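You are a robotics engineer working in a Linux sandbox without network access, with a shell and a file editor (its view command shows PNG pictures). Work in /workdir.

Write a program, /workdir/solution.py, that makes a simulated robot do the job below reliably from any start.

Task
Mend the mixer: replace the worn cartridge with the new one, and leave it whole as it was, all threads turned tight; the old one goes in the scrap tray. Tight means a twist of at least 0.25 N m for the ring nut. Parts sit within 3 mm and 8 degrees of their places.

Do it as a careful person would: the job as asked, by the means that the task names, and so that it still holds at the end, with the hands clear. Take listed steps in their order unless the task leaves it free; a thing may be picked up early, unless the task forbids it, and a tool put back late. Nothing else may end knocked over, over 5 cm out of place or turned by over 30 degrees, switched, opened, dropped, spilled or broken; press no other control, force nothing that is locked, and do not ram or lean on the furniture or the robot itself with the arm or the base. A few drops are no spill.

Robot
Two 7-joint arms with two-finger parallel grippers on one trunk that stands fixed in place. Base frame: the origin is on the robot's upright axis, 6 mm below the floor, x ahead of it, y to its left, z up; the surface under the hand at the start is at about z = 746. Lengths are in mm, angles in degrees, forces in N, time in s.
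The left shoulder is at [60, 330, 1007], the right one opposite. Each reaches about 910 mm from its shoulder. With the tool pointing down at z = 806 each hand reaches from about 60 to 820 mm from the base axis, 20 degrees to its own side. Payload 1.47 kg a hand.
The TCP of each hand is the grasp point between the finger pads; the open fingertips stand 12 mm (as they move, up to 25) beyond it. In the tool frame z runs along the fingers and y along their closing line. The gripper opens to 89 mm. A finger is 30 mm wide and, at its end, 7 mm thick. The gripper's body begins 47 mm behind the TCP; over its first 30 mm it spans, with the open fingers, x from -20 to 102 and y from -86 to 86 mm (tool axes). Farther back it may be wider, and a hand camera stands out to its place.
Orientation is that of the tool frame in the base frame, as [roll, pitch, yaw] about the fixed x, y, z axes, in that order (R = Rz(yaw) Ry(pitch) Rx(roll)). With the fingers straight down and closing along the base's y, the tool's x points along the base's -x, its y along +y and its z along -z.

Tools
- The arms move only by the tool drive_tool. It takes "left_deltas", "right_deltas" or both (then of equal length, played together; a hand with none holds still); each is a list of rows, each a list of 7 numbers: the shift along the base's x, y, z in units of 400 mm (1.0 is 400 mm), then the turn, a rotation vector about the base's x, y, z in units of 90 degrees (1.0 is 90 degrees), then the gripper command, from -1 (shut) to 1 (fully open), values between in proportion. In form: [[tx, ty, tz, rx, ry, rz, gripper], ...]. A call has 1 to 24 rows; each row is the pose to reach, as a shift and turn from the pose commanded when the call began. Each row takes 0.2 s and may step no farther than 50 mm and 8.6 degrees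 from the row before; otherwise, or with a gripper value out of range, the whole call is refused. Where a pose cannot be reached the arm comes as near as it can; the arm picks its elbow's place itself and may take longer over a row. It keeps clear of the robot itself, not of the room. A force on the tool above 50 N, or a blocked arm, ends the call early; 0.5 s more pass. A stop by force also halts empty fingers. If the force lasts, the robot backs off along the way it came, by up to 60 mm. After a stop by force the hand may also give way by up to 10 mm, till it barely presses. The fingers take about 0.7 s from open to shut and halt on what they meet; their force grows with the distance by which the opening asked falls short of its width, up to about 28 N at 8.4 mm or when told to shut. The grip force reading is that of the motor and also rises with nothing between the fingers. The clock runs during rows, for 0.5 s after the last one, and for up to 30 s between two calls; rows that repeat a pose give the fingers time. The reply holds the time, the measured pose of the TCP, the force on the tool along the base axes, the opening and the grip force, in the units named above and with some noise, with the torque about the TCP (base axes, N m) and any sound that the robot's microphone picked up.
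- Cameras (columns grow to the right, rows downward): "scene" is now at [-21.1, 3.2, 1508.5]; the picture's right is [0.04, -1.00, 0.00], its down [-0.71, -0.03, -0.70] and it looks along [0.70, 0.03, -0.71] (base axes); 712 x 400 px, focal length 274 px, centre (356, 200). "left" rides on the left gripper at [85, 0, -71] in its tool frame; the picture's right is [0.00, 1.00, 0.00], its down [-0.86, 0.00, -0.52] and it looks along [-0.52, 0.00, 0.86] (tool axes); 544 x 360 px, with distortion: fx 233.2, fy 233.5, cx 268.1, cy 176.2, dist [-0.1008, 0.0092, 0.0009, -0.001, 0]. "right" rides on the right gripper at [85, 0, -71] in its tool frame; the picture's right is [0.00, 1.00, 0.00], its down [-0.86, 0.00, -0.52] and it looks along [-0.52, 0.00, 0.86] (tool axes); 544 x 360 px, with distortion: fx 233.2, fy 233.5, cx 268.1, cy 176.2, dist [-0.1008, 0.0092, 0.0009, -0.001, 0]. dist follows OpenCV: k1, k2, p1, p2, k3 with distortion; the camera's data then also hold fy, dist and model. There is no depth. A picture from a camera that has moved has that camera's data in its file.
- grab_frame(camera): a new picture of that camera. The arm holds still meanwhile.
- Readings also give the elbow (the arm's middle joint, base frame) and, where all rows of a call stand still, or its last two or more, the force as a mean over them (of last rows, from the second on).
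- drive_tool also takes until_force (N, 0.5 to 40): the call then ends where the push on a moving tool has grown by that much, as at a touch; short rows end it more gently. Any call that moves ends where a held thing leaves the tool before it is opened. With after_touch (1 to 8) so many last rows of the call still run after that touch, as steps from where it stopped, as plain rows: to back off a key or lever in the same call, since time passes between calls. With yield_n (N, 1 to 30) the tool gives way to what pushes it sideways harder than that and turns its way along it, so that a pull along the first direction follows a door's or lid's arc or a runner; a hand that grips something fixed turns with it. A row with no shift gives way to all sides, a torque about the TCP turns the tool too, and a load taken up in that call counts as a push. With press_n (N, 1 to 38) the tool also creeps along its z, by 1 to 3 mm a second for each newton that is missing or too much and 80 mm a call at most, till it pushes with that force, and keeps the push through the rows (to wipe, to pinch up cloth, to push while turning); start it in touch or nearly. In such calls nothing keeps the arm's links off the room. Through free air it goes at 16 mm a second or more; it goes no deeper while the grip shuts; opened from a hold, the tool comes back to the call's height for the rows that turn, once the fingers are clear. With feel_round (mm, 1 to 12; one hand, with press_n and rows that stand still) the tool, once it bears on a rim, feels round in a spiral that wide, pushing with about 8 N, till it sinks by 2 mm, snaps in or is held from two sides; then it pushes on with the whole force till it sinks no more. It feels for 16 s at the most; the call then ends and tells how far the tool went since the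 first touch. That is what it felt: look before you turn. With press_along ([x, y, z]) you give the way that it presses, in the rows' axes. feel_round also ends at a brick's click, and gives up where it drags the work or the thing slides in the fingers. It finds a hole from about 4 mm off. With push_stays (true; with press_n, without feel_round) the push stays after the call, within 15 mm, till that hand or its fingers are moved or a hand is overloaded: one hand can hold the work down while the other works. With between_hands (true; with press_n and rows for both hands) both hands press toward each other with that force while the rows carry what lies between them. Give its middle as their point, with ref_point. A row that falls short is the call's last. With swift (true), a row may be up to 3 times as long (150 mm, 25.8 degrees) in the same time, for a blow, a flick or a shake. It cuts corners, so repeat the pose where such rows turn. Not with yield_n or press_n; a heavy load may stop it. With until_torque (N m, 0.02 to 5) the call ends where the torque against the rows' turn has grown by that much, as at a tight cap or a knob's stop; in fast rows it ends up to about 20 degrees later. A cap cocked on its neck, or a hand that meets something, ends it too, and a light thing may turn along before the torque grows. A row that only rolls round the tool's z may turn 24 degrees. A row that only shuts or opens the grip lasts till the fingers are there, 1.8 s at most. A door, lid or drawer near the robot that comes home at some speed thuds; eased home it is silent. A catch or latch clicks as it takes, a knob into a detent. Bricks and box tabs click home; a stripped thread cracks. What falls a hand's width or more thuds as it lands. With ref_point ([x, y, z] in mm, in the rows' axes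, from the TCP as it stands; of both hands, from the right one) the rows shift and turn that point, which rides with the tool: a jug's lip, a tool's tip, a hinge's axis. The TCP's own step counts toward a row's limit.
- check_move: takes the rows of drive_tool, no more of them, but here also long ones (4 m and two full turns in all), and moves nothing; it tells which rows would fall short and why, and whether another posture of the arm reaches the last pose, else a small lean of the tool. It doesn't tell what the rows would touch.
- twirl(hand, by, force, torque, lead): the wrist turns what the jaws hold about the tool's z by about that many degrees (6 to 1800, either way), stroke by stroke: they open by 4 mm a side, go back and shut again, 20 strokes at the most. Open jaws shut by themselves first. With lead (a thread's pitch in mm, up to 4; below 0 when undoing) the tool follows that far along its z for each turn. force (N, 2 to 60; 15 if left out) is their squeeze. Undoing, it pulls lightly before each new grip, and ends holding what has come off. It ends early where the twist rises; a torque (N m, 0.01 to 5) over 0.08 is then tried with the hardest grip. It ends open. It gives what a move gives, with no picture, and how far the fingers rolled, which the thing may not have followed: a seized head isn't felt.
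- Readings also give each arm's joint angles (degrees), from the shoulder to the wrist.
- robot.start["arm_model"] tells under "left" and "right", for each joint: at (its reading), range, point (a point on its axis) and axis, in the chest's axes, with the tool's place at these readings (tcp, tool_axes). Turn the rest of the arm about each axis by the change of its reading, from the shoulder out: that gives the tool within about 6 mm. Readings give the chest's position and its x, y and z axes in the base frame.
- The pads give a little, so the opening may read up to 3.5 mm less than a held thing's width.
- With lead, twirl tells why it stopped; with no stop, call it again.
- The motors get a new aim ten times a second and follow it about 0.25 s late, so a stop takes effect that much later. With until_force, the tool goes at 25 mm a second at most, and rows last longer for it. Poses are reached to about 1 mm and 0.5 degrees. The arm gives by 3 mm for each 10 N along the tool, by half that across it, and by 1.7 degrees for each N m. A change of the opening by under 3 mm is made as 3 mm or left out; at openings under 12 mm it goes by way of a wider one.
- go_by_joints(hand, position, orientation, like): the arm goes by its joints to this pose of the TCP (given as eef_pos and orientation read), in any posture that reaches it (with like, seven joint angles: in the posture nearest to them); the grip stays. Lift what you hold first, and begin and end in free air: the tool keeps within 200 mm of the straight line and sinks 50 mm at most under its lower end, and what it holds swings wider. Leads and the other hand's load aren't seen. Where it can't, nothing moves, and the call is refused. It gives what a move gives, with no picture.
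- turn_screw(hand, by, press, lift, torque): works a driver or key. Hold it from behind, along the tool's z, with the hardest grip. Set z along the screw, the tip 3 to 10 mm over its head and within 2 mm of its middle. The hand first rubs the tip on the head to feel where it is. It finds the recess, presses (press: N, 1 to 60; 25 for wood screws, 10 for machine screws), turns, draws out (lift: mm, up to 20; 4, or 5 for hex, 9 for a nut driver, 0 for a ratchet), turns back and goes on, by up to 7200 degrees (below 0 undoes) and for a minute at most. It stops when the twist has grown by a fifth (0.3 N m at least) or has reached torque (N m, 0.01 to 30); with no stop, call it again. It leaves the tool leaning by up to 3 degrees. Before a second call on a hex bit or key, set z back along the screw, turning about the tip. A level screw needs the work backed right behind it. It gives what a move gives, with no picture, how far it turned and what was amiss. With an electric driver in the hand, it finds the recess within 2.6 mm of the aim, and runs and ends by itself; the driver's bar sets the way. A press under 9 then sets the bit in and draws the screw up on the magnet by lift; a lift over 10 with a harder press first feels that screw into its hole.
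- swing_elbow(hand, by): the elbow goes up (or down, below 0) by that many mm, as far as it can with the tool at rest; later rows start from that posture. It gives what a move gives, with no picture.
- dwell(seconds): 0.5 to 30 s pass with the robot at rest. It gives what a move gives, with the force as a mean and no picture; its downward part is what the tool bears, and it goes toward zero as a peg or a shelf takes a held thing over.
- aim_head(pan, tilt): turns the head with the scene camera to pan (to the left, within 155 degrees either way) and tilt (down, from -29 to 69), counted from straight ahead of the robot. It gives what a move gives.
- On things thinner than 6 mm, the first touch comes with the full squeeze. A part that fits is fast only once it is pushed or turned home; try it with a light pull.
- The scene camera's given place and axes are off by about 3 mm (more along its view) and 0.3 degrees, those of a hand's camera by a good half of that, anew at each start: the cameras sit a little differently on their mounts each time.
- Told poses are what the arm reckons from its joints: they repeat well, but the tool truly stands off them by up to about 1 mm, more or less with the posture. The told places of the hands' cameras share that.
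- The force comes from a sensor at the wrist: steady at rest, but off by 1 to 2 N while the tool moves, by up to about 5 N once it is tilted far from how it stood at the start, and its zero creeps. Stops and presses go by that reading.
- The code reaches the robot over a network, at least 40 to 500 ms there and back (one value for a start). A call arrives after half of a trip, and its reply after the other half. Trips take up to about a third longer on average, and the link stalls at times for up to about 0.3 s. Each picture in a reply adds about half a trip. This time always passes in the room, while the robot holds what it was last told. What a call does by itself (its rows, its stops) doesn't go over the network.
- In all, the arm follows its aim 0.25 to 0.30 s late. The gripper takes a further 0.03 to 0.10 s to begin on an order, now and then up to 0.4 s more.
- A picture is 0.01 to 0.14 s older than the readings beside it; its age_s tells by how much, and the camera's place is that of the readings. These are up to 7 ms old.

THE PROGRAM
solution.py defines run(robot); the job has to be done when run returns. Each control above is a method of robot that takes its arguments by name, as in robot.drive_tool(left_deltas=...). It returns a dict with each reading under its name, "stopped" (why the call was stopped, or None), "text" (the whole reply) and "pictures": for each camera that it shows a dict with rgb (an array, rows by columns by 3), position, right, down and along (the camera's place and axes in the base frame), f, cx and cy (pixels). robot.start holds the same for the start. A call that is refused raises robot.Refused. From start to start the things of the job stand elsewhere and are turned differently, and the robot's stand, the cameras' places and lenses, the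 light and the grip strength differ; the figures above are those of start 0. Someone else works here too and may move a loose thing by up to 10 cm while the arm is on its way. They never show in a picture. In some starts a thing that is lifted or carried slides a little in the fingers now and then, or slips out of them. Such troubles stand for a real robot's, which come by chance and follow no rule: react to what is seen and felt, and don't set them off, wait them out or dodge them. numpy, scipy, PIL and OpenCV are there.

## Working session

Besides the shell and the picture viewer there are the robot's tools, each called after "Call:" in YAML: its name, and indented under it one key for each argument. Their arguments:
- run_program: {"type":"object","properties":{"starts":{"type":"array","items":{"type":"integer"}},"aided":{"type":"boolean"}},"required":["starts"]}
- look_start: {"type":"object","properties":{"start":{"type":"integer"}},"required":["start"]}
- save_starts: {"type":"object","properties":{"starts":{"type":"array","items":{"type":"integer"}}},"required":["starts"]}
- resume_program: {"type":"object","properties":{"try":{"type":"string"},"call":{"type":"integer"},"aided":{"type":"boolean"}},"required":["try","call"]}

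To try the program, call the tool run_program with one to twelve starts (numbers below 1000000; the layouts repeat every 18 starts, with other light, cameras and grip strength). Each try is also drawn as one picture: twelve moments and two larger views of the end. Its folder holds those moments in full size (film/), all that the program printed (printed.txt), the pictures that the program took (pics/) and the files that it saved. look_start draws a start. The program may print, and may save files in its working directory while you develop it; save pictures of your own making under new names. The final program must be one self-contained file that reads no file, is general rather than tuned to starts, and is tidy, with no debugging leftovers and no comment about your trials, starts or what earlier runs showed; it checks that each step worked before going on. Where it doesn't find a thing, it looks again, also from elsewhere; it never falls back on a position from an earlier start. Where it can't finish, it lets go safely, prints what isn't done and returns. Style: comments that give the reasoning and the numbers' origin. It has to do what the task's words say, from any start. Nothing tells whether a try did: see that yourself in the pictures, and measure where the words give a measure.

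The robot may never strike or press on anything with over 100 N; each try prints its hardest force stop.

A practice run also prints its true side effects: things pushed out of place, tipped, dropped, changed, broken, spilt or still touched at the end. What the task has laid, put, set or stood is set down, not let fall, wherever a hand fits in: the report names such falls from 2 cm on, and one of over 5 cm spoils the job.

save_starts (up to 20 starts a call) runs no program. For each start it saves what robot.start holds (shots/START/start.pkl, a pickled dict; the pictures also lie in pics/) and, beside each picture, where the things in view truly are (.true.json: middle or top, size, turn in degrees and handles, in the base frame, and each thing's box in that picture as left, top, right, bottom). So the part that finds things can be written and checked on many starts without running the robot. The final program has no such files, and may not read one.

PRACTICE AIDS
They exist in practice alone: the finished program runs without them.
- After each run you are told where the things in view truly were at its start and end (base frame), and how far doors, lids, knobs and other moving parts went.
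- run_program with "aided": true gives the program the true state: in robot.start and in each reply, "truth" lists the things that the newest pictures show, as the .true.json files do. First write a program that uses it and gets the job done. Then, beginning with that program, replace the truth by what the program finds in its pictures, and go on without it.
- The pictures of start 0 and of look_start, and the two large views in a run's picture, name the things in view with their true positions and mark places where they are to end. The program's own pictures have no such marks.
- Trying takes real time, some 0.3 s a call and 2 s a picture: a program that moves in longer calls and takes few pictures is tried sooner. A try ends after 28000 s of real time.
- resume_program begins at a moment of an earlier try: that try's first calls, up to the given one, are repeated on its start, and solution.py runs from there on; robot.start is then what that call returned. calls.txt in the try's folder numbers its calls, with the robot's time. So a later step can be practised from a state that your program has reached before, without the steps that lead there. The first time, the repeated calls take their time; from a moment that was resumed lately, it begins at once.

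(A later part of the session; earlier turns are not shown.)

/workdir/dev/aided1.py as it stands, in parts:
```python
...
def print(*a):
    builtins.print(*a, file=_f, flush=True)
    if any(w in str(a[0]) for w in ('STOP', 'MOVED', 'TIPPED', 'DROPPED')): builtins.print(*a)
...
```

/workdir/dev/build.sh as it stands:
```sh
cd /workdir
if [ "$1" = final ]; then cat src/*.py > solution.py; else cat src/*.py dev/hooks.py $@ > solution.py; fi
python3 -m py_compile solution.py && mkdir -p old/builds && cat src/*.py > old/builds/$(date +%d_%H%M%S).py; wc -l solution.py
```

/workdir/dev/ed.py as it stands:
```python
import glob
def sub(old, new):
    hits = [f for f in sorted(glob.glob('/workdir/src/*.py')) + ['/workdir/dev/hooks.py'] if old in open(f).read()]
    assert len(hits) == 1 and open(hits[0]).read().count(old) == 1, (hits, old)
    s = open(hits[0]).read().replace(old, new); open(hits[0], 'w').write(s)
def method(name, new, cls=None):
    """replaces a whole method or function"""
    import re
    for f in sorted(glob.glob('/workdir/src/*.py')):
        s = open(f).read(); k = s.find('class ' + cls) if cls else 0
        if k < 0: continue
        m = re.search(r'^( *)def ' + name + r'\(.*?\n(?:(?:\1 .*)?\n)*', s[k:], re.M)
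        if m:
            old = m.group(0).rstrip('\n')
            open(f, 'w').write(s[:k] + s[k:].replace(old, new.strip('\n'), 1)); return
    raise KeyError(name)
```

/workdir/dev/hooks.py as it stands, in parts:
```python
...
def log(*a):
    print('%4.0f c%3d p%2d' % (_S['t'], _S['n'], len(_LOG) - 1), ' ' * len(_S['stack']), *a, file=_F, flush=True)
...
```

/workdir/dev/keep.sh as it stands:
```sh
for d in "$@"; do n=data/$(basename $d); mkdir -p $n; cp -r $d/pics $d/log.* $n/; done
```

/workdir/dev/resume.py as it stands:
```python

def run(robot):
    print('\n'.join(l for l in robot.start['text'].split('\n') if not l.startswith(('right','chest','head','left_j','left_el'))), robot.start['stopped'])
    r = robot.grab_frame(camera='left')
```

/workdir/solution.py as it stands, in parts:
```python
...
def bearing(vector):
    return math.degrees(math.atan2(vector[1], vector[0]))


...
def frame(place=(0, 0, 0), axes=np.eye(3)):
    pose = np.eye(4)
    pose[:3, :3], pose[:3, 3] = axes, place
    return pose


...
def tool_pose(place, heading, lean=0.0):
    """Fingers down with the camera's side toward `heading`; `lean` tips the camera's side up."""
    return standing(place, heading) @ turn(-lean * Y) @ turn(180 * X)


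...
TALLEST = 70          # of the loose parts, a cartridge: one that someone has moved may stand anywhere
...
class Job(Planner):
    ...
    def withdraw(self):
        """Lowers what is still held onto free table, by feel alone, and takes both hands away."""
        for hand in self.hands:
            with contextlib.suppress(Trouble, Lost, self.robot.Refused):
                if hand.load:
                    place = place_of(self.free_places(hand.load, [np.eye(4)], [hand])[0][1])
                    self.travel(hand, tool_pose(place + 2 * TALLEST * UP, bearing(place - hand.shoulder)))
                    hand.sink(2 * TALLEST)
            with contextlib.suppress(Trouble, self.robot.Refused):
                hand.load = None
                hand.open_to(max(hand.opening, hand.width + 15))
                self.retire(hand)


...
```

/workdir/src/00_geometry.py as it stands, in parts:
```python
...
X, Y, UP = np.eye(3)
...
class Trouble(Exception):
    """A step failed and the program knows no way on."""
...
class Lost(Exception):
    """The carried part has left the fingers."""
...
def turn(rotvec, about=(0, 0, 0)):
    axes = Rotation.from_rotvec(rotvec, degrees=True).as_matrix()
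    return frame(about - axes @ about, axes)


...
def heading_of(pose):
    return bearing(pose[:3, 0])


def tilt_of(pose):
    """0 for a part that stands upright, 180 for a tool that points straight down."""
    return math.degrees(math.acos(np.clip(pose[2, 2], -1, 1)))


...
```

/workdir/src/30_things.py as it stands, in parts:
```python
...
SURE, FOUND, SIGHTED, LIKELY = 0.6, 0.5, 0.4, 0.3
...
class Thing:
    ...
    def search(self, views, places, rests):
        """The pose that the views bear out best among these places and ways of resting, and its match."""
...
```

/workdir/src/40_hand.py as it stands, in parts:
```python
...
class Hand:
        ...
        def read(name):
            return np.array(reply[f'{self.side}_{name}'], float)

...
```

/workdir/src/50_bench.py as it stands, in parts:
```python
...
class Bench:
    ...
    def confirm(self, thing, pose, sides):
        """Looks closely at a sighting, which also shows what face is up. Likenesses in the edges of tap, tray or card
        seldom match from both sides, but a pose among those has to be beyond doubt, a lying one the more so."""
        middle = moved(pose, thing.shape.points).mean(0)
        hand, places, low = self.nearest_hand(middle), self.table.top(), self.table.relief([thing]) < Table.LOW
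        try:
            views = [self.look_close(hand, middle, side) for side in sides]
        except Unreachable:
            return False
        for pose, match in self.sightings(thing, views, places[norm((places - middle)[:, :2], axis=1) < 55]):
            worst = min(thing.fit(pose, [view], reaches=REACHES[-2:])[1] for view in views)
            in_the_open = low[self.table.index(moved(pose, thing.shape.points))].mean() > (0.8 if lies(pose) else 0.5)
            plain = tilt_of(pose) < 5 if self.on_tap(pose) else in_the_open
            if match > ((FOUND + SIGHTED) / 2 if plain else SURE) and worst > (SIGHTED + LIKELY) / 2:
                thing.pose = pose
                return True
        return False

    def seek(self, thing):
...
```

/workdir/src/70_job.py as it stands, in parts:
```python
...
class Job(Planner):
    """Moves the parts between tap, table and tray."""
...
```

Call:
run_program:
  starts: [415,419,420,421,422,423,424,425]
  aided: true

```text
start 415: the program ran to its end; ended at 925 s after 390 calls; force stops 0; side effects: none; picture: runs/082_start415/film.png
truly, at the start (base frame, mm): new cartridge middle [722.0, -26.0, 779.0], turned 88.0 degrees; dome cover middle [680.0, 137.0, 844.0], turned -88.0 degrees; tap lever middle [649.0, 136.0, 878.0], turned -88.0 degrees; scrap top [611.0, -83.0, 746.0], turned -5.0 degrees; scrap tray middle [611.0, -83.0, 756.0], turned -5.0 degrees
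truly, at the end (base frame, mm): dome cover middle [680.0, 137.0, 844.0], turned 96.0 degrees; tap lever middle [649.0, 136.0, 878.0], turned -87.0 degrees; worn cartridge middle [612.0, -82.0, 783.0], turned -6.0 degrees; scrap top [611.0, -83.0, 746.0], turned -5.0 degrees

start 419: the program ran to its end; ended at 939 s after 355 calls; force stops 0; side effects: none; picture: runs/082_start419/film.png
truly, at the start (base frame, mm): new cartridge middle [551.0, -18.0, 771.0], turned 152.0 degrees; dome cover middle [676.0, 149.0, 834.0], turned -89.0 degrees; tap lever middle [646.0, 149.0, 867.0], turned -89.0 degrees; scrap top [689.0, -28.0, 739.0], turned 24.0 degrees
truly, at the end (base frame, mm): dome cover middle [676.0, 149.0, 834.0], turned -91.0 degrees; tap lever middle [646.0, 149.0, 867.0], turned -89.0 degrees; worn cartridge middle [689.0, -26.0, 775.0], turned -96.0 degrees; scrap top [689.0, -28.0, 739.0], turned 24.0 degrees

start 420: the program ran to its end; ended at 1074 s after 450 calls; force stops 0; side effects: none; picture: runs/082_start420/film.png
truly, at the start (base frame, mm): new cartridge middle [765.0, 81.0, 765.0], turned 43.0 degrees; dome cover middle [690.0, 224.0, 828.0], turned -91.0 degrees; tap lever middle [661.0, 225.0, 860.0], turned -91.0 degrees; scrap top [531.0, 154.0, 734.0], turned 50.0 degrees; scrap tray middle [531.0, 154.0, 743.0], turned 50.0 degrees
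truly, at the end (base frame, mm): dome cover middle [690.0, 224.0, 828.0], turned -90.0 degrees; tap lever middle [661.0, 224.0, 860.0], turned -90.0 degrees; worn cartridge middle [531.0, 156.0, 769.0], turned -99.0 degrees; scrap top [531.0, 154.0, 734.0], turned 50.0 degrees

start 421: the program ran to its end; ended at 1057 s after 472 calls; force stops 0; side effects: none; picture: runs/082_start421/film.png
truly, at the start (base frame, mm): new cartridge middle [541.0, 259.0, 769.0], turned 147.0 degrees; dome cover middle [669.0, 238.0, 831.0], turned -87.0 degrees; tap lever middle [639.0, 237.0, 864.0], turned -87.0 degrees; scrap top [510.0, 54.0, 737.0], turned -13.0 degrees; scrap tray middle [510.0, 54.0, 747.0], turned -13.0 degrees
truly, at the end (base frame, mm): dome cover middle [669.0, 238.0, 831.0], turned 147.0 degrees; tap lever middle [639.0, 238.0, 864.0], turned -89.0 degrees; worn cartridge middle [511.0, 55.0, 773.0], turned -117.0 degrees; scrap top [510.0, 54.0, 737.0], turned -13.0 degrees

start 422: the program ran to its end; ended at 1009 s after 439 calls; force stops 0; side effects: none; picture: runs/082_start422/film.png
truly, at the start (base frame, mm): new cartridge middle [714.0, -126.0, 770.0], turned 112.0 degrees; dome cover middle [669.0, 180.0, 831.0], turned -87.0 degrees; tap lever middle [641.0, 178.0, 862.0], turned -87.0 degrees; scrap top [685.0, 32.0, 740.0], turned -103.0 degrees; scrap tray middle [685.0, 32.0, 750.0], turned -103.0 degrees
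truly, at the end (base frame, mm): dome cover middle [669.0, 180.0, 831.0], turned -88.0 degrees; tap lever middle [641.0, 178.0, 862.0], turned -87.0 degrees; worn cartridge middle [687.0, 32.0, 774.0], turned -100.0 degrees; scrap top [685.0, 32.0, 740.0], turned -103.0 degrees

start 423: the program ran to its end; ended at 1058 s after 468 calls; force stops 0; side effects: none; picture: runs/082_start423/film.png
truly, at the start (base frame, mm): new cartridge middle [527.0, -64.0, 775.0], turned -45.0 degrees; dome cover middle [723.0, 163.0, 840.0], turned -92.0 degrees; tap lever middle [693.0, 164.0, 873.0], turned -92.0 degrees; scrap top [692.0, -88.0, 742.0], turned -79.0 degrees
truly, at the end (base frame, mm): dome cover middle [723.0, 163.0, 840.0], turned -92.0 degrees; tap lever middle [693.0, 164.0, 873.0], turned -92.0 degrees; worn cartridge middle [691.0, -88.0, 779.0], turned -108.0 degrees; scrap top [692.0, -88.0, 742.0], turned -79.0 degrees

start 424: the program ran to its end; ended at 967 s after 389 calls; force stops 0; side effects: none; picture: runs/082_start424/film.png
truly, at the start (base frame, mm): new cartridge middle [722.0, 24.0, 776.0], turned -36.0 degrees; dome cover middle [719.0, 161.0, 840.0], turned -96.0 degrees; tap lever middle [689.0, 164.0, 874.0], turned -96.0 degrees; scrap top [582.0, -149.0, 743.0], turned -124.0 degrees; scrap tray middle [582.0, -149.0, 753.0], turned -124.0 degrees
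truly, at the end (base frame, mm): dome cover middle [719.0, 161.0, 840.0], turned -95.0 degrees; tap lever middle [689.0, 163.0, 874.0], turned -95.0 degrees; worn cartridge middle [581.0, -151.0, 780.0], turned -119.0 degrees; scrap top [582.0, -149.0, 743.0], turned -124.0 degrees

start 425: the program ran to its end; ended at 1143 s after 492 calls; force stops 0; side effects: none; picture: runs/082_start425/film.png
truly, at the start (base frame, mm): new cartridge middle [576.0, 206.0, 768.0], turned 123.0 degrees; dome cover middle [703.0, 304.0, 834.0], turned -84.0 degrees; tap lever middle [673.0, 300.0, 867.0], turned -84.0 degrees; scrap top [546.0, 56.0, 735.0], turned -102.0 degrees; scrap tray middle [546.0, 56.0, 745.0], turned -102.0 degrees
truly, at the end (base frame, mm): dome cover middle [703.0, 304.0, 834.0], turned -165.0 degrees; tap lever middle [673.0, 300.0, 867.0], turned -83.0 degrees; worn cartridge middle [547.0, 57.0, 772.0], turned -103.0 degrees; scrap top [546.0, 56.0, 735.0], turned -102.0 degrees
```

```bash
cd /workdir; grep -H "DROPPED" runs/082_*/log.txt | grep -v FACE | sed 's/runs.082_start//; s/.log.txt//; s/  */ /g' | cut -c1-90 | paste - - | cut -c1-150;  N=8 python3 dev/brief.py 082 | cut -c1-170 | grep -v DROPPED | head -70
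```

```text
415: 170 c 62 p10 DROPPED dome gap 46	415: 172 c 64 p10 DROPPED width after 18.4 18.4
415: 267 c107 p16 DROPPED stop ring gap 20	415: 270 c109 p16 DROPPED width after 18.4 18.4
415: 487 c175 p24 DROPPED worn cartridge gap 19	415: 488 c176 p24 DROPPED width after 23.6 0
415: 762 c300 p44 DROPPED dome gap 39	415: 764 c302 p44 DROPPED width after 18.4 18.8
419: 183 c 59 p10 DROPPED dome gap 14	419: 185 c 60 p10 DROPPED width after 51.2 0
419: 380 c107 p14 DROPPED ring nut gap 30	419: 382 c109 p14 DROPPED width after 19.6 20.0
419: 617 c227 p29 DROPPED ring nut gap 12	419: 619 c228 p29 DROPPED width after 45.2 0
420: 173 c 59 p10 DROPPED dome gap 41	420: 176 c 61 p10 DROPPED width after 19.7 19.2
420: 264 c 97 p16 DROPPED stop ring gap 19	420: 267 c 99 p16 DROPPED width after 16.7 16.8
420: 678 c275 p39 DROPPED ring nut gap 31	420: 681 c277 p39 DROPPED width after 18.7 19.2
420: 890 c341 p50 DROPPED stop ring gap 19	420: 893 c343 p50 DROPPED width after 18.7 18.9
421: 133 c 38 p 8 DROPPED lever gap 8	421: 134 c 39 p 8 DROPPED width after 0.0 0
421: 369 c108 p16 DROPPED ring nut gap 42	421: 371 c109 p16 DROPPED width after 0.0 0
421: 714 c279 p39 DROPPED stop ring gap 23	421: 716 c281 p39 DROPPED width after 19.7 19.9
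421: 835 c348 p54 DROPPED dome gap 32	421: 838 c350 p54 DROPPED width after 17.7 17.9
422: 126 c 43 p 8 DROPPED lever gap 8	422: 128 c 44 p 8 DROPPED width after 0.0 0
422: 379 c111 p16 DROPPED ring nut gap 28	422: 381 c113 p16 DROPPED width after 19.6 18.9
422: 617 c254 p35 DROPPED ring nut gap 23	422: 620 c256 p35 DROPPED width after 29.6 29.9
423: 138 c 39 p 8 DROPPED lever gap -1	423: 139 c 40 p 8 DROPPED width after 0.0 0
423: 281 c 80 p18 DROPPED dome gap 40	423: 284 c 82 p18 DROPPED width after 18.5 18.5
423: 488 c154 p26 DROPPED ring nut gap 43	423: 490 c156 p26 DROPPED width after 19.2 19.5
423: 673 c270 p41 DROPPED ring nut gap 31	423: 675 c272 p41 DROPPED width after 17.1 17.1
423: 864 c351 p54 DROPPED dome gap 25	423: 866 c352 p54 DROPPED width after 49.7 0
424: 348 c102 p14 DROPPED ring nut gap 23	424: 350 c104 p14 DROPPED width after 31.2 31.2
424: 581 c222 p29 DROPPED ring nut gap 35	424: 583 c224 p29 DROPPED width after 18.8 18.1
425: 378 c113 p17 DROPPED ring nut gap 30	425: 381 c115 p17 DROPPED width after 18.4 18.4
425: 584 c238 p32 DROPPED ring nut gap 24	425: 586 c240 p32 DROPPED width after 32.3 32.0
425: 796 c302 p41 DROPPED stop ring gap 2	425: 797 c303 p41 DROPPED width after 33.9 0
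425: 879 c354 p51 DROPPED dome gap 29	425: 882 c356 p51 DROPPED width after 17.3 17.1
425:1090 c456 p66 DROPPED lever gap 9	425:1091 c457 p66 DROPPED width after 41.9 0
== 082_start415  925 c390 p55  END cpu 170
c 74 p14 find dome m0.62 [680 138 826] h-90 t1 ERR [-1 1 -2] yaw 87 tt 0 
... 8 more
c278 p41 rise -1.50 score 39 next 8
c312 p48 find dome m0.58 [680 138 825] h-90 t1 ERR [-1 1 -3] yaw 176 tt 0 
== 082_start419  939 c355 p44  END cpu 143
c 96 p14 strain +1 False n2 gone 0 peak 6 side 2 gap 0 
c100 p14 strain +1 False n2 gone 0 peak 6 side 2 gap 3 
... 1 more
c120 p18 find ring nut m0.71 [676 149 826] h-8 t0 ERR [0 0 -1] yaw 172 tt 0 
== 082_start420 1074 c450 p65  END cpu 153
c 71 p14 find dome m0.58 [690 224 812 ] h179 t0 ERR [0 0 0] yaw -1 tt 0 
... 9 more
c354 p54 find stop ring m0.63 [689 224 831] h180 t0 ERR [-1 -1 1] yaw -179 tt 0 
c377 p57 check dome True m0.35 [598 27 732] h179 t0 ERR [0 0 1 ] yaw -1 tt 0 
c380 p58 check dome True m0.44 [599 27 732] h179 t0 ERR [ 1 0 1 ] yaw -1 tt 0 
== 082_start421 1057 c472 p71  END cpu 291
c 49 p12 find lever m0.58 [612 496 758] h-80 t180 ERR [0 2 -2] yaw -178 tt 177 
c 97 p16 strain +1 False n2 gone 0 peak 5 side 3 gap 0 
... 11 more
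c360 p58 find dome m0.69 [669 240 817] h-54 t1 ERR [0 2 1] yaw 127 tt 0 
c393 p60 rise 1.50 score 69 next 43
c417 p64 hand_over sees [-3 1 0] m0.50
c424 p64 hand_over lever 
== 082_start422 1009 c439 p60  END cpu 180
c 54 p12 find lever m0.59 [684 464 760] h92 t180 ERR [0 -1 -2] yaw 180 tt 177 
c 99 p16 strain +1 False n3 gone 0 peak 9 side 2 gap 0 
... 5 more
c266 p39 find ring nut m0.75 [669 179 824] h-178 t0 ERR [ 0 -1 0] yaw 178 tt 0 
c379 p53 hand_over sees [0 0 0] m0.37
c386 p53 hand_over lever 
== 082_start423 1058 c468 p67  END cpu 269
c 50 p12 confirm lever False 
c 56 p14 confirm lever False 
... 12 more
c406 p60 hand_over sees [ 1 -4 0] m0.49
c413 p60 hand_over lever 
== 082_start424  966 c389 p56  END cpu 202
c 91 p14 strain +1 False n2 gone 0 peak 5 side 6 gap 0 
c 95 p14 strain +1 False n2 gone 0 peak 6 side 2 gap 4 
... 2 more
c234 p33 find ring nut m0.69 [720 160 832] h-153 t2 ERR [ 0 0 0] yaw 34 tt 0 
c279 p41 find stop ring m0.95 [656 401 739] h174 t0 ERR [ 0 0 -1] yaw -1 tt 0 
== 082_start425 1142 c492 p69  END cpu 232
c 53 p13 find lever m0.73 [624 167 757] h-54 t180 ERR [ 0 2 -2] yaw -177 tt 177 
c102 p17 strain +1 False n3 gone 0 peak 8 side 5 gap 0 
c106 p17 strain +1 False n2 gone 0 peak 6 side 2 gap 4 
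... 14 more
c423 p61 hand_over sees [-2 6 6] m0.45
c430 p61 hand_over lever 
```

```bash
cd /workdir && sed -n 60,135p src/00_geometry.py && cd dev && python3 - <<'EOF'
from ed import *
sub('''(SIGHTED + LIKELY) / 2:
                thing.pose = pose
''','''(SIGHTED + LIKELY) / 2:
                if len(thing.headings) == 1 and tilt_of(pose) < 45:        # a round part's spin doesn't show: keep it
                    pose = pose @ turn(heading_of(inv(pose) @ thing.pose) * UP)
                thing.pose = pose
''')
EOF
cd ..; awk 'length>120' src/*.py
cat > dev/giveup.py <<'EOF'

import random, os
random.seed(os.urandom(8))
_sd = Job.set_down
def _sd2(self, part, hand, *a):
    if part.name == ('lever' if self.tap.pose[1, 3] > 150 else 'worn cartridge'): raise Trouble('test')
    return _sd(self, part, hand, *a)
Job.set_down = _sd2
EOF
sh dev/build.sh dev/giveup.py
```

```text
    return pose


def turn(rotvec, about=(0, 0, 0)):
    axes = Rotation.from_rotvec(rotvec, degrees=True).as_matrix()
    return frame(about - axes @ about, axes)


def rotvec_of(pose):
    return Rotation.from_matrix(pose[:3, :3]).as_rotvec(degrees=True)


def swing_between(start, end):
    """The least turn that takes one direction into another."""
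    return Rotation.align_vectors([end], [start])[0].as_rotvec(degrees=True)


def place_of(pose):
    return pose[:3, 3].copy()


def heading_of(pose):
    return bearing(pose[:3, 0])


def tilt_of(pose):
    """0 for a part that stands upright, 180 for a tool that points straight down."""
    return math.degrees(math.acos(np.clip(pose[2, 2], -1, 1)))


def lies(pose):
    return 45 < tilt_of(pose) < 135


def raised(pose, by):
    return frame(by * UP) @ pose


def moved(pose, points):
    return np.asarray(points, float) @ pose[:3, :3].T + pose[:3, 3]


def apart(a, b):
    """Level distance between two poses."""
    return norm(a[:2, 3] - b[:2, 3])


def alike(a, b, mm, degrees):
    return apart(a, b) < mm and norm(rotvec_of(a @ inv(b))) < degrees


def standing(place, heading=0.0):
    return frame(place) @ turn(heading * UP)


def tool_pose(place, heading, lean=0.0):
    """Fingers down with the camera's side toward `heading`; `lean` tips the camera's side up."""
    return standing(place, heading) @ turn(-lean * Y) @ turn(180 * X)


def plumb(tool):
    """The same tool pose, swung till the fingers point straight down."""
    return turn(swing_between(tool[:3, 2], -UP), place_of(tool)) @ tool


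# The ways in which a fit may change a pose, each scaled to how far off the pose is likely to be.

def slide(by):
    return frame(by) - np.eye(4)


def swing(rotvec, about):
    cross = np.cross(np.eye(3), np.radians(rotvec))
    return frame(-cross @ about, np.eye(3) + cross) - np.eye(4)


1867 solution.py
```

Call:
run_program:
  starts: [408,409]
  aided: true

```text
start 408: the program ran to its end; ended at 391 s after 138 calls; force stops 0; side effects: none; picture: runs/083_start408/film.png
truly, at the start (base frame, mm): new cartridge middle [745.0, -64.0, 779.0], turned 55.0 degrees; dome cover middle [678.0, 74.0, 844.0], turned -90.0 degrees; tap lever middle [648.0, 74.0, 877.0], turned -90.0 degrees; scrap top [666.0, -233.0, 747.0], turned -169.0 degrees
truly, at the end (base frame, mm): new cartridge middle [745.0, -64.0, 779.0], turned 55.0 degrees; hot stop ring middle [514.0, 215.0, 747.0], turned -90.0 degrees; ring nut middle [614.0, 323.0, 750.0], turned -89.0 degrees; dome cover middle [549.0, -45.0, 761.0], turned -90.0 degrees; tap lever middle [640.0, 227.0, 758.0], turned -89.0 degrees; worn cartridge middle [453.0, 305.0, 761.0], turned -84.0 degrees; scrap top [666.0, -233.0, 747.0], turned -169.0 degrees
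Stopped: test. Not done: worn cartridge to the tray; new cartridge to the tap; ring nut to the tap; stop ring to the tap; dome to the tap; lever to the tap.

start 409: the program ran to its end; ended at 150 s after 43 calls; force stops 0; side effects: none; picture: runs/083_start409/film.png
truly, at the start (base frame, mm): new cartridge middle [793.0, 91.0, 777.0], turned 104.0 degrees; dome cover middle [706.0, 196.0, 841.0], turned -86.0 degrees; tap lever middle [676.0, 194.0, 875.0], turned -86.0 degrees; scrap top [624.0, 30.0, 745.0], turned 108.0 degrees
truly, at the end (base frame, mm): new cartridge middle [793.0, 91.0, 777.0], turned 104.0 degrees; dome cover middle [706.0, 196.0, 841.0], turned -86.0 degrees; tap lever middle [641.0, 342.0, 755.0], turned -78.0 degrees; worn cartridge middle [705.0, 196.0, 839.0], turned -86.0 degrees; scrap top [624.0, 30.0, 745.0], turned 108.0 degrees
Stopped: test. Not done: lever to the table; dome to the table; stop ring to the table; ring nut to the table; worn cartridge to the tray; new cartridge to the tap; ring nut to the tap; stop ring to the tap; dome to the tap; lever to the tap.
```

```bash
cd /workdir/dev && python3 - <<'EOF'
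from ed import *
sub('''tool_pose(place + 2 * TALLEST * UP, bearing(place - hand.shoulder)))''','''frame(place + 2 * TALLEST * UP, hand.pose[:3, :3]))''')
EOF
cd ..; awk 'length>120' src/*.py; sh dev/build.sh final; python3 -m pyflakes solution.py 2>&1 | head
```

```text
1731 solution.py
python3.13: No module named pyflakes
```

Call:
run_program:
  starts: [426,427,428,429,430,431,432,433,434,435,436,437]
  aided: false

```text
start 426: the program ran to its end; ended at 811 s after 362 calls; force stops 0; side effects: none; picture: runs/084_start426/film.png
truly, at the start (base frame, mm): new cartridge middle [745.0, -64.0, 779.0], turned 55.0 degrees; dome cover middle [678.0, 74.0, 844.0], turned -90.0 degrees; tap lever middle [648.0, 74.0, 877.0], turned -90.0 degrees; scrap top [666.0, -233.0, 747.0], turned -169.0 degrees
truly, at the end (base frame, mm): dome cover middle [678.0, 74.0, 844.0], turned -90.0 degrees; tap lever middle [648.0, 74.0, 877.0], turned -91.0 degrees; worn cartridge middle [667.0, -231.0, 783.0], turned -111.0 degrees; scrap top [666.0, -233.0, 747.0], turned -169.0 degrees

start 427: the program ran to its end; ended at 799 s after 340 calls; force stops 0; side effects: none; picture: runs/084_start427/film.png
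truly, at the start (base frame, mm): new cartridge middle [793.0, 91.0, 777.0], turned 104.0 degrees; dome cover middle [706.0, 196.0, 841.0], turned -86.0 degrees; tap lever middle [676.0, 194.0, 875.0], turned -86.0 degrees; scrap top [624.0, 30.0, 745.0], turned 108.0 degrees; scrap tray middle [624.0, 30.0, 754.0], turned 108.0 degrees
truly, at the end (base frame, mm): dome cover middle [706.0, 196.0, 841.0], turned -87.0 degrees; tap lever middle [676.0, 194.0, 875.0], turned -86.0 degrees; worn cartridge middle [626.0, 29.0, 781.0], turned -104.0 degrees; scrap top [624.0, 30.0, 745.0], turned 108.0 degrees

start 428: the program ran to its end; ended at 707 s after 339 calls; force stops 0; side effects: none; picture: runs/084_start428/film.png
truly, at the start (base frame, mm): new cartridge middle [652.0, -27.0, 766.0], turned 163.0 degrees; dome cover middle [719.0, 103.0, 826.0], turned -83.0 degrees; tap lever middle [691.0, 100.0, 857.0], turned -83.0 degrees; scrap top [889.0, -162.0, 735.0], turned -110.0 degrees
truly, at the end (base frame, mm): dome cover middle [719.0, 103.0, 826.0], turned -83.0 degrees; tap lever middle [691.0, 100.0, 857.0], turned -83.0 degrees; worn cartridge middle [889.0, -163.0, 769.0], turned -35.0 degrees; scrap top [889.0, -162.0, 735.0], turned -110.0 degrees

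start 429: the program ran to its end; ended at 814 s after 324 calls; force stops 0; side effects: none; picture: runs/084_start429/film.png
truly, at the start (base frame, mm): new cartridge middle [540.0, 200.0, 777.0], turned -164.0 degrees; dome cover middle [686.0, 278.0, 840.0], turned -84.0 degrees; tap lever middle [657.0, 275.0, 873.0], turned -84.0 degrees; scrap top [602.0, -56.0, 745.0], turned -59.0 degrees; scrap tray middle [602.0, -56.0, 755.0], turned -59.0 degrees
truly, at the end (base frame, mm): dome cover middle [686.0, 278.0, 840.0], turned -81.0 degrees; tap lever middle [657.0, 276.0, 873.0], turned -86.0 degrees; worn cartridge middle [602.0, -56.0, 781.0], turned -119.0 degrees; scrap top [602.0, -56.0, 745.0], turned -59.0 degrees

start 430: the program ran to its end; ended at 686 s after 326 calls; force stops 0; side effects: none; picture: runs/084_start430/film.png
truly, at the start (base frame, mm): new cartridge middle [719.0, 37.0, 768.0], turned -21.0 degrees; dome cover middle [699.0, 164.0, 829.0], turned -93.0 degrees; tap lever middle [671.0, 166.0, 860.0], turned -93.0 degrees; scrap top [571.0, -50.0, 738.0], turned 136.0 degrees; scrap tray middle [571.0, -50.0, 747.0], turned 136.0 degrees
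truly, at the end (base frame, mm): dome cover middle [699.0, 164.0, 829.0], turned -95.0 degrees; tap lever middle [671.0, 166.0, 860.0], turned -93.0 degrees; worn cartridge middle [571.0, -52.0, 772.0], turned -118.0 degrees; scrap top [571.0, -50.0, 738.0], turned 136.0 degrees

start 431: the program ran to its end; ended at 842 s after 332 calls; force stops 0; side effects: none; picture: runs/084_start431/film.png
truly, at the start (base frame, mm): new cartridge middle [648.0, -88.0, 786.0], turned 77.0 degrees; dome cover middle [686.0, 119.0, 852.0], turned -88.0 degrees; tap lever middle [655.0, 118.0, 886.0], turned -88.0 degrees; scrap top [788.0, -75.0, 752.0], turned -97.0 degrees
truly, at the end (base frame, mm): dome cover middle [686.0, 119.0, 852.0], turned -88.0 degrees; tap lever middle [655.0, 118.0, 886.0], turned -88.0 degrees; worn cartridge middle [788.0, -74.0, 790.0], turned -51.0 degrees; scrap top [788.0, -75.0, 752.0], turned -97.0 degrees

start 432: the program ran to its end; ended at 805 s after 313 calls; force stops 0; side effects: none; picture: runs/084_start432/film.png
truly, at the start (base frame, mm): new cartridge middle [689.0, -25.0, 781.0], turned 138.0 degrees; dome cover middle [703.0, 111.0, 842.0], turned -91.0 degrees; tap lever middle [673.0, 112.0, 874.0], turned -91.0 degrees; scrap top [674.0, -177.0, 749.0], turned -114.0 degrees
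truly, at the end (base frame, mm): dome cover middle [703.0, 111.0, 842.0], turned -88.0 degrees; tap lever middle [673.0, 112.0, 874.0], turned -91.0 degrees; worn cartridge middle [675.0, -177.0, 784.0], turned -115.0 degrees; scrap top [674.0, -177.0, 749.0], turned -114.0 degrees

start 433: the program ran to its end; ended at 901 s after 408 calls; force stops 0; side effects: none; picture: runs/084_start433/film.png
truly, at the start (base frame, mm): new cartridge middle [722.0, -26.0, 779.0], turned 88.0 degrees; dome cover middle [680.0, 137.0, 844.0], turned -88.0 degrees; tap lever middle [649.0, 136.0, 878.0], turned -88.0 degrees; scrap top [611.0, -83.0, 746.0], turned -5.0 degrees; scrap tray middle [611.0, -83.0, 756.0], turned -5.0 degrees
truly, at the end (base frame, mm): dome cover middle [680.0, 137.0, 844.0], turned -115.0 degrees; tap lever middle [649.0, 136.0, 878.0], turned -87.0 degrees; worn cartridge middle [614.0, -84.0, 783.0], turned -109.0 degrees; scrap top [611.0, -83.0, 746.0], turned -5.0 degrees

start 434: the program ran to its end; ended at 708 s after 327 calls; force stops 0; side effects: none; picture: runs/084_start434/film.png
truly, at the start (base frame, mm): new cartridge middle [693.0, 118.0, 770.0], turned -87.0 degrees; dome cover middle [690.0, 208.0, 830.0], turned -92.0 degrees; tap lever middle [661.0, 209.0, 862.0], turned -92.0 degrees; scrap top [568.0, 48.0, 740.0], turned -85.0 degrees; scrap tray middle [568.0, 48.0, 749.0], turned -85.0 degrees
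truly, at the end (base frame, mm): dome cover middle [690.0, 208.0, 830.0], turned -93.0 degrees; tap lever middle [661.0, 209.0, 862.0], turned -92.0 degrees; worn cartridge middle [568.0, 50.0, 774.0], turned -115.0 degrees; scrap top [568.0, 48.0, 740.0], turned -85.0 degrees

start 435: the program ran to its end; ended at 819 s after 348 calls; force stops 0; side effects: none; picture: runs/084_start435/film.png
truly, at the start (base frame, mm): new cartridge middle [642.0, -207.0, 768.0], turned -112.0 degrees; dome cover middle [710.0, 128.0, 831.0], turned -88.0 degrees; tap lever middle [680.0, 127.0, 864.0], turned -88.0 degrees; scrap top [806.0, -190.0, 736.0], turned -76.0 degrees
truly, at the end (base frame, mm): dome cover middle [710.0, 128.0, 831.0], turned -87.0 degrees; tap lever middle [680.0, 127.0, 864.0], turned -88.0 degrees; worn cartridge middle [806.0, -189.0, 772.0], turned -152.0 degrees; scrap top [806.0, -190.0, 736.0], turned -76.0 degrees

start 436: the program ran to its end; ended at 776 s after 338 calls; force stops 0; side effects: none; picture: runs/084_start436/film.png
truly, at the start (base frame, mm): new cartridge middle [657.0, -19.0, 770.0], turned -110.0 degrees; dome cover middle [717.0, 88.0, 832.0], turned -92.0 degrees; tap lever middle [688.0, 90.0, 864.0], turned -92.0 degrees; scrap top [584.0, -162.0, 739.0], turned 55.0 degrees; scrap tray middle [584.0, -162.0, 748.0], turned 55.0 degrees
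truly, at the end (base frame, mm): dome cover middle [717.0, 88.0, 832.0], turned -108.0 degrees; tap lever middle [688.0, 90.0, 864.0], turned -93.0 degrees; worn cartridge middle [585.0, -160.0, 774.0], turned -110.0 degrees; scrap top [584.0, -162.0, 739.0], turned 55.0 degrees

start 437: the program ran to its end; ended at 735 s after 221 calls; force stops 0; side effects: mx nut on the floor; picture: runs/084_start437/film.png
truly, at the start (base frame, mm): new cartridge middle [551.0, -18.0, 771.0], turned 152.0 degrees; dome cover middle [676.0, 149.0, 834.0], turned -89.0 degrees; tap lever middle [646.0, 149.0, 867.0], turned -89.0 degrees; scrap top [689.0, -28.0, 739.0], turned 24.0 degrees
truly, at the end (base frame, mm): new cartridge middle [551.0, -18.0, 771.0], turned 152.0 degrees; hot stop ring middle [595.0, 372.0, 739.0], turned -89.0 degrees; ring nut middle [679.0, -1116.0, 18.0], turned -91.0 degrees; dome cover middle [508.0, 291.0, 753.0], turned -89.0 degrees; tap lever middle [643.0, 293.0, 750.0], turned -69.0 degrees; worn cartridge middle [675.0, 149.0, 832.0], turned -89.0 degrees; scrap top [689.0, -28.0, 739.0], turned 24.0 degrees
Stopped: the ring nut is not to be found. Not done: ring nut to the table; worn cartridge to the tray; new cartridge to the tap; ring nut to the tap; stop ring to the tap; dome to the tap; lever to the tap.
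```

```bash
cd /workdir; cp solution.py old/solution_084.py; sed -n 95,125p runs/084_start437/calls.txt; ls runs/084_start437/film
```

```text
95 258.8 s drive_tool
96 260.9 s drive_tool
97 261.9 s drive_tool
98 262.7 s drive_tool
99 331.0 s twirl
100 332.8 s drive_tool
101 333.8 s drive_tool
102 334.7 s drive_tool
103 381.9 s twirl
104 382.7 s drive_tool
105 383.8 s drive_tool
106 384.8 s drive_tool
107 385.7 s drive_tool
108 387.3 s drive_tool
109 388.8 s drive_tool
110 394.3 s drive_tool
111 395.5 s drive_tool
112 396.9 s drive_tool
113 397.0 s grab_frame
114 399.5 s drive_tool
115 399.6 s grab_frame
116 413.2 s drive_tool
117 413.2 s grab_frame
118 418.9 s drive_tool
119 421.1 s drive_tool
120 421.2 s grab_frame
121 433.4 s drive_tool
122 436.1 s drive_tool
123 436.2 s grab_frame
124 441.7 s drive_tool
125 444.1 s drive_tool
00_0s.png
01_20s.png
02_62s.png
03_111s.png
04_131s.png
05_193s.png
06_243s.png
07_382s.png
08_463s.png
09_549s.png
10_651s.png
11_735s.png
```

View /workdir/runs/084_start437/film.png

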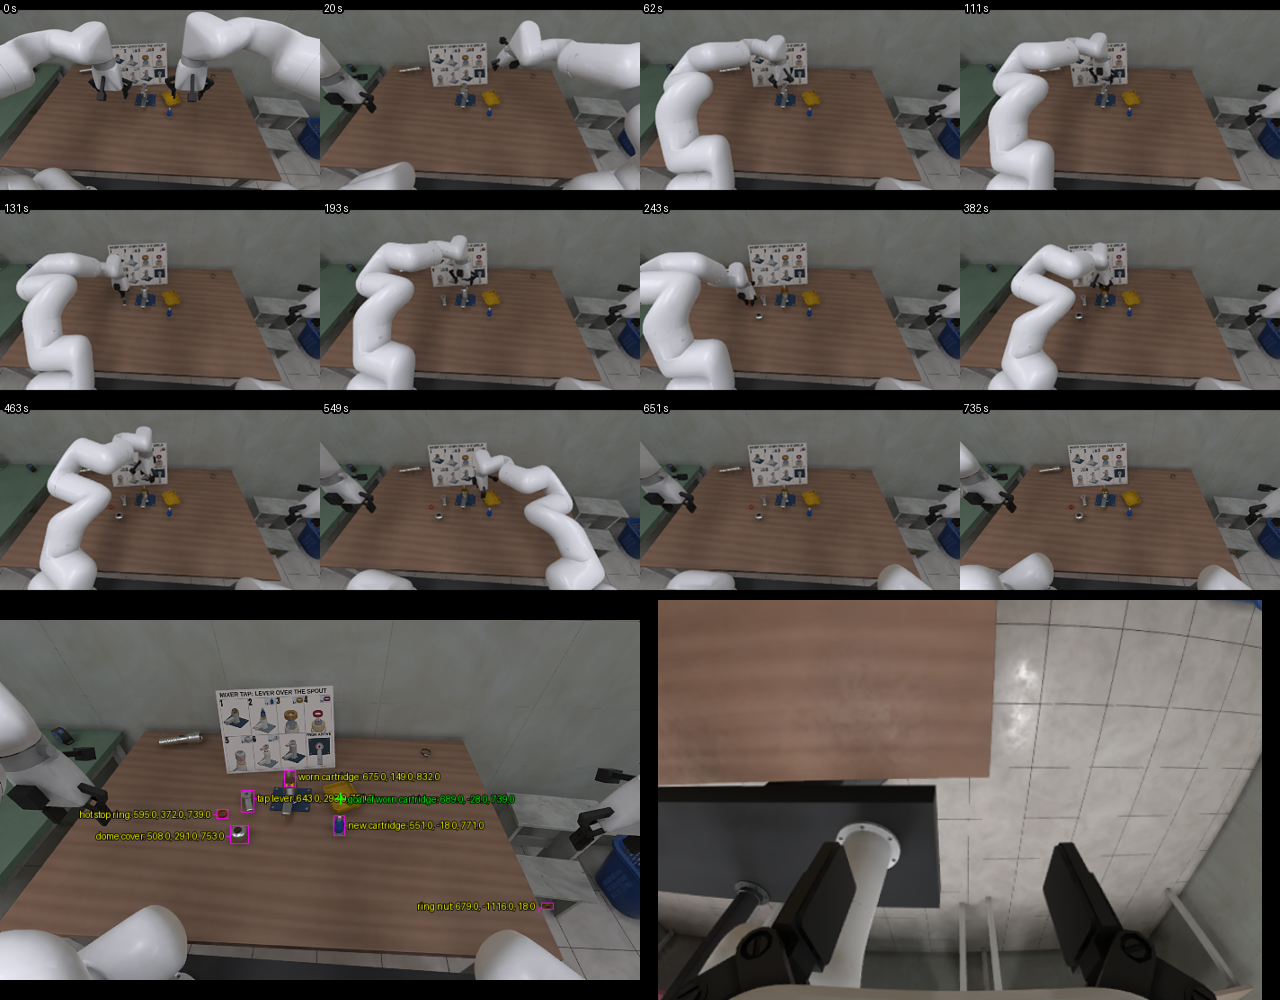

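View /workdir/runs/084_start433/film.png

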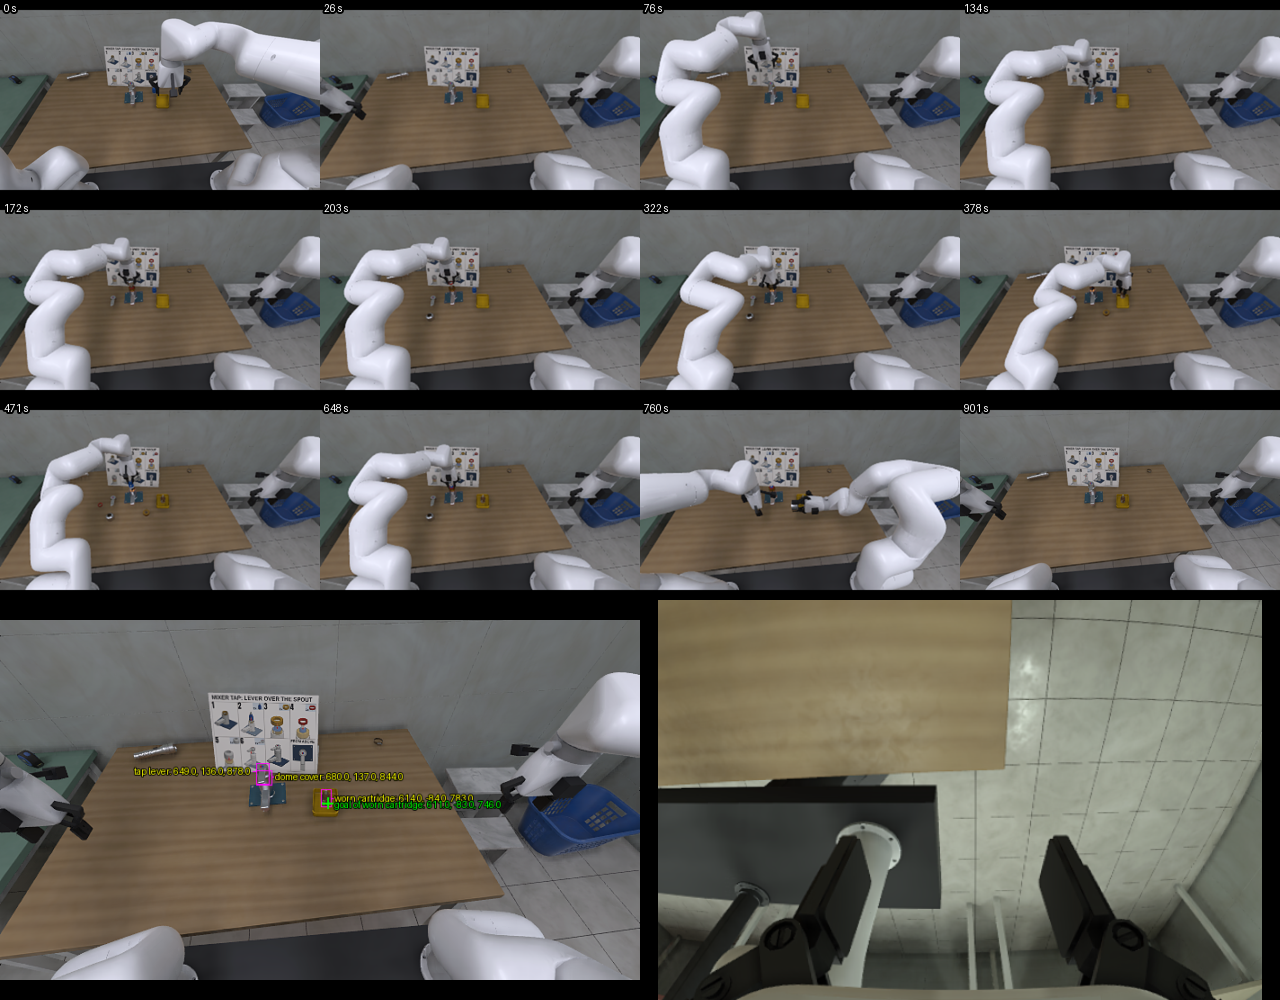

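```bash
cd /workdir && sh dev/build.sh dev/resume.py; cat > dev/t43.py <<'EOF'
import glob,re,os
# natural losses: where, and where found
rows=[]
for f in sorted(glob.glob('/workdir/data/*/log.txt')):
    s=open(f).read()
    if re.search(r'DROPPED [^F-]',s) : continue
    L=s.split('\n'); n=0
    for i,l in enumerate(L):
        if 'left the tool' in l:
            nxt=[x for x in L[i:i+6] if 'RAISED' in x]
            fnd=[x for x in L[i:i+40] if ' find ' in x]
            c=int(re.search(r'c\s*(\d+)',l).group(1))
            J=f.replace('log.txt','log.joints')
            if not os.path.exists(J): J=J.replace('/data/','/runs/')
            pos=[x.split()[2:5] for x in open(J) if x.split()[0]==str(c)] if os.path.exists(J) else []
            print(f.split('/')[-2], re.search(r'row \d+',l).group(0), pos[:1], re.sub(r'\s+',' ',nxt[0][14:]).replace('RAISED Lost()','') if nxt else '-', '|', re.sub(r'\s+',' ',fnd[0][14:]).split('ERR')[0][5:] if fnd else '')
    rows.append(f)
print(len(rows))
EOF
python3 dev/t43.py | cut -c1-150 | tail -70
```

```text
1863 solution.py
027_start149 row 10 []  set_down stop ring  |  stop ring None m0.91 [566.4 101.3 744.1] h-178.9 t178.3 
027_start149 row 9 []  put_on ring nut  |  ring nut None m0.92 [388.7 196.2 735.7] h-178.9 t3.4 
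028_start148 row 4 [] - |  lever None m0.81 [666.3 138.8 739.2] h-172.7 t15.3 
028_start148 row 15 []  put_on lever  |  lever None m0.81 [666.3 138.8 739.2] h-172.7 t15.3 
028_start150 row 9 []  put_on lever  |  lever None m0.83 [758.4 334.6 751.4] h-70.4 t173.0 
028_start152 row 6 []  take_off ring nut  |  ring nut None m0.65 [669.1 179.2 826.5] h2.1 t0.0 
028_start155 row 4 [] - | 
029_start156 row 7 []  set_down lever  |  lever None m0.52 [857.9 218.4 772.4] h27.7 t180.0 
031_start174 row 5 []  put_on ring nut  |  ring nut None m0.95 [470.5 68.5 744. ] h179.8 t0.0 
031_start174 row 10 []  put_on stop ring  |  stop ring None m0.88 [530.6 159.1 744. ] h179.8 t0.0 
031_start176 row 24 []  set_down ring nut  |  ring nut None m0.81 [501.2 81.6 725. ] h-158.3 t1.6 
031_start176 row 7 []  put_on ring nut  |  ring nut None m0.84 [497.5 80.1 726. ] h-158.1 t0.5 
031_start178 row 13 []  set_down stop ring  |  stop ring None m0.77 [556.8 107.8 750.5] h-149.7 t90.0 
031_start179 row 3 [['686.0', '117.0', '896.0']] - | 
034_start198 row 4 []  set_down worn cartridge  |  worn cartridge None m0.58 [465.7 -5.6 746.1] h-153.0 t0.0 
034_start201 row 7 []  put_on ring nut  |  ring nut None m0.91 [505.9 119.9 732.5] h-178.0 t0.0 
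034_start204 row 4 [['689.0', '224.0', '870.0']] - | 
034_start205 row 19 []  set_down stop ring  |  stop ring None m0.96 [461. 204.8 732.9] h-177.5 t0.0 
034_start205 row 10 []  put_on lever  |  lever None m0.79 [554.1 357.7 731.4] h-160.9 t0.0 
034_start205 row 6 []  put_on lever  |  lever None m0.80 [545.1 355.7 731.5] h178.1 t0.0 
034_start205 row 6 []  put_on lever  |  lever None m0.78 [540.4 360.5 731.8] h159.1 t0.0 
034_start205 row 5 []  put_on lever  |  lever None m0.78 [559.6 370.5 732.3] h148.7 t0.0 
034_start208 row 5 []  put_on lever  |  lever None m0.77 [582.7 81.9 741. ] h154.7 t0.0 
040_start212 row 14 []  slide_on new cartridge  |  new cartridge None m0.82 [695.5 -87.1 749.7] h-102.6 t90.0 
040_start217 row 6 []  sink  |  stop ring None m0.92 [527. 41.3 742.2] h-178.0 t0.0 
040_start217 row 3 [['678.0', '137.0', '888.0']] - |  lever None m0.63 [654.8 421.5 766.9] h35.3 t174.4 
040_start217 row 16 []  slide_on lever  |  lever None m0.63 [654.8 421.5 766.9] h35.3 t174.4 
040_start218 row 20 []  set_down stop ring  |  stop ring None m0.93 [513.4 210. 736.2] h177.5 t0.0 
040_start218 row 4 [['689.0', '209.0', '872.0']] - | 
040_start219 row 14 []  slide_on stop ring  |  stop ring None m0.80 [605. 175.5 731.2] h-178.2 t0.0 
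040_start220 row 4 []  set_down lever  |  lever None m0.65 [603.8 -19.7 759. ] h108.3 t174.2 
040_start220 row 1 [['715.0', '88.0', '882.0']] - | 
040_start221 row 4 [['674.0', '149.0', '877.0']] - | 
041_start211 row 23 []  set_down stop ring  | 
043_start222 row 15 []  set_down ring nut  |  ring nut None m0.86 [720.3 84.7 729. ] h-80.3 t0.0 
043_start226 row 4 [['718.0', '161.0', '883.0']] - | 
043_start230 row 1 [['718.0', '102.0', '875.0']] - | 
043_start231 row 24 []  slide_on new cartridge  |  new cartridge None m0.64 [593.7 228.5 741.7] h-9.3 t0.0 
047_start301 row 7 []  slide_on ring nut  |  ring nut None m0.94 [616.9 436.5 742.2] h-176.3 t0.0 
047_start301 row 10 []  slide_on dome  |  dome None m0.64 [518.8 270.7 742.2] h-176.3 t0.0 
047_start309 row 5 []  set_down worn cartridge  |  worn cartridge None m0.53 [474.8 14.4 749.5] h163.7 t90.0 
047_start309 row 8 []  set_down worn cartridge  |  worn cartridge None m0.64 [465.2 -23.7 731.2] h-129.3 t0.0 
047_start309 row 8 []  slide_on ring nut  |  ring nut None m0.96 [509.4 105.4 730.6] h-178.2 t0.0 
059_start231 row 3 [['686.0', '278.0', '883.0']] - | 
059_start302 row 17 []  set_down stop ring  |  stop ring None m0.93 [530.5 161.4 731.4] h-173.4 t0.0 
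059_start302 row 1 [['717.0', '104.0', '875.0']] - | 
059_start310 row 20 []  set_down stop ring  |  stop ring None m0.93 [546.7 151.7 734.9] h177.5 t0.0 
060_start315 row 21 [['583.0', '60.0', '799.0']]  set_down dome  |  dome None m0.69 [587. 64.3 739. ] h178.3 t0.0 
060_start315 row 3 [['582.0', '62.0', '844.0']] - |  dome None m0.69 [587. 64.3 739. ] h178.3 t0.0 
060_start315 row 15 [['577.0', '149.0', '926.0']]  slide_on ring nut  |  ring nut None m0.98 [550.8 182.4 739. ] h178.0 t0.0 
060_start317 row 17 []  set_down lever  |  lever None m0.82 [675.2 415.3 734.1] h-120.0 t0.0 
060_start317 row 3 [['703.0', '302.0', '878.0']] - | 
060_start322 row 5 [['698.0', '164.0', '870.0']] - | 
061_start326 row 4 []  set_down ring nut  |  ring nut None m0.71 [689.2 208. 823.5] h-35.8 t0.0 
061_start332 row 1 [['669.0', '180.0', '880.0']] - | 
061_start333 row 17 []  set_down stop ring  |  stop ring None m0.96 [561.9 227.2 738.3] h177.7 t0.0 
061_start333 row 21 []  slide_on new cartridge  |  new cartridge None m0.72 [614.6 85.7 756.7] h-160.6 t90.0 
070_start359 row 4 [['686.0', '120.0', '896.0']] - | 
070_start360 row 11 []  set_down stop ring  |  stop ring None m0.87 [606.8 195.2 743.4] h178.6 t0.0 
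070_start360 row 11 []  slide_on ring nut  |  ring nut None m0.90 [502.1 309.8 745.3] h178.2 t0.0 
070_start364 row 4 [['716.0', '89.0', '875.0']] - | 
070_start366 row 10 []  slide_on new cartridge  |  new cartridge None m0.84 [ 491.8 -102.8 744.7] h127.7 t90.0 
070_start366 row 5 []  slide_on ring nut  |  ring nut None m0.93 [495.1 1.7 728.4] h179.5 t0.0 
070_start367 row 4 []  slide_on new cartridge  |  new cartridge None m0.83 [406.8 -47.7 733.1] h-150.4 t0.0 
070_start369 row 10 []  slide_on ring nut  |  ring nut None m0.93 [516.6 395.5 737.6] h177.8 t0.0 
070_start370 row 24 []  slide_on new cartridge  |  new cartridge None m0.85 [653.8 19.6 756.3] h-164.6 t90.0 
070_start370 row 5 []  set_down new cartridge  |  new cartridge None m0.84 [694.2 13.9 757.1] h-168.1 t90.0 
070_start370 row 14 []  slide_on lever  |  lever None m0.54 [779.5 269.5 760.9] h36.1 t90.0 
110
```

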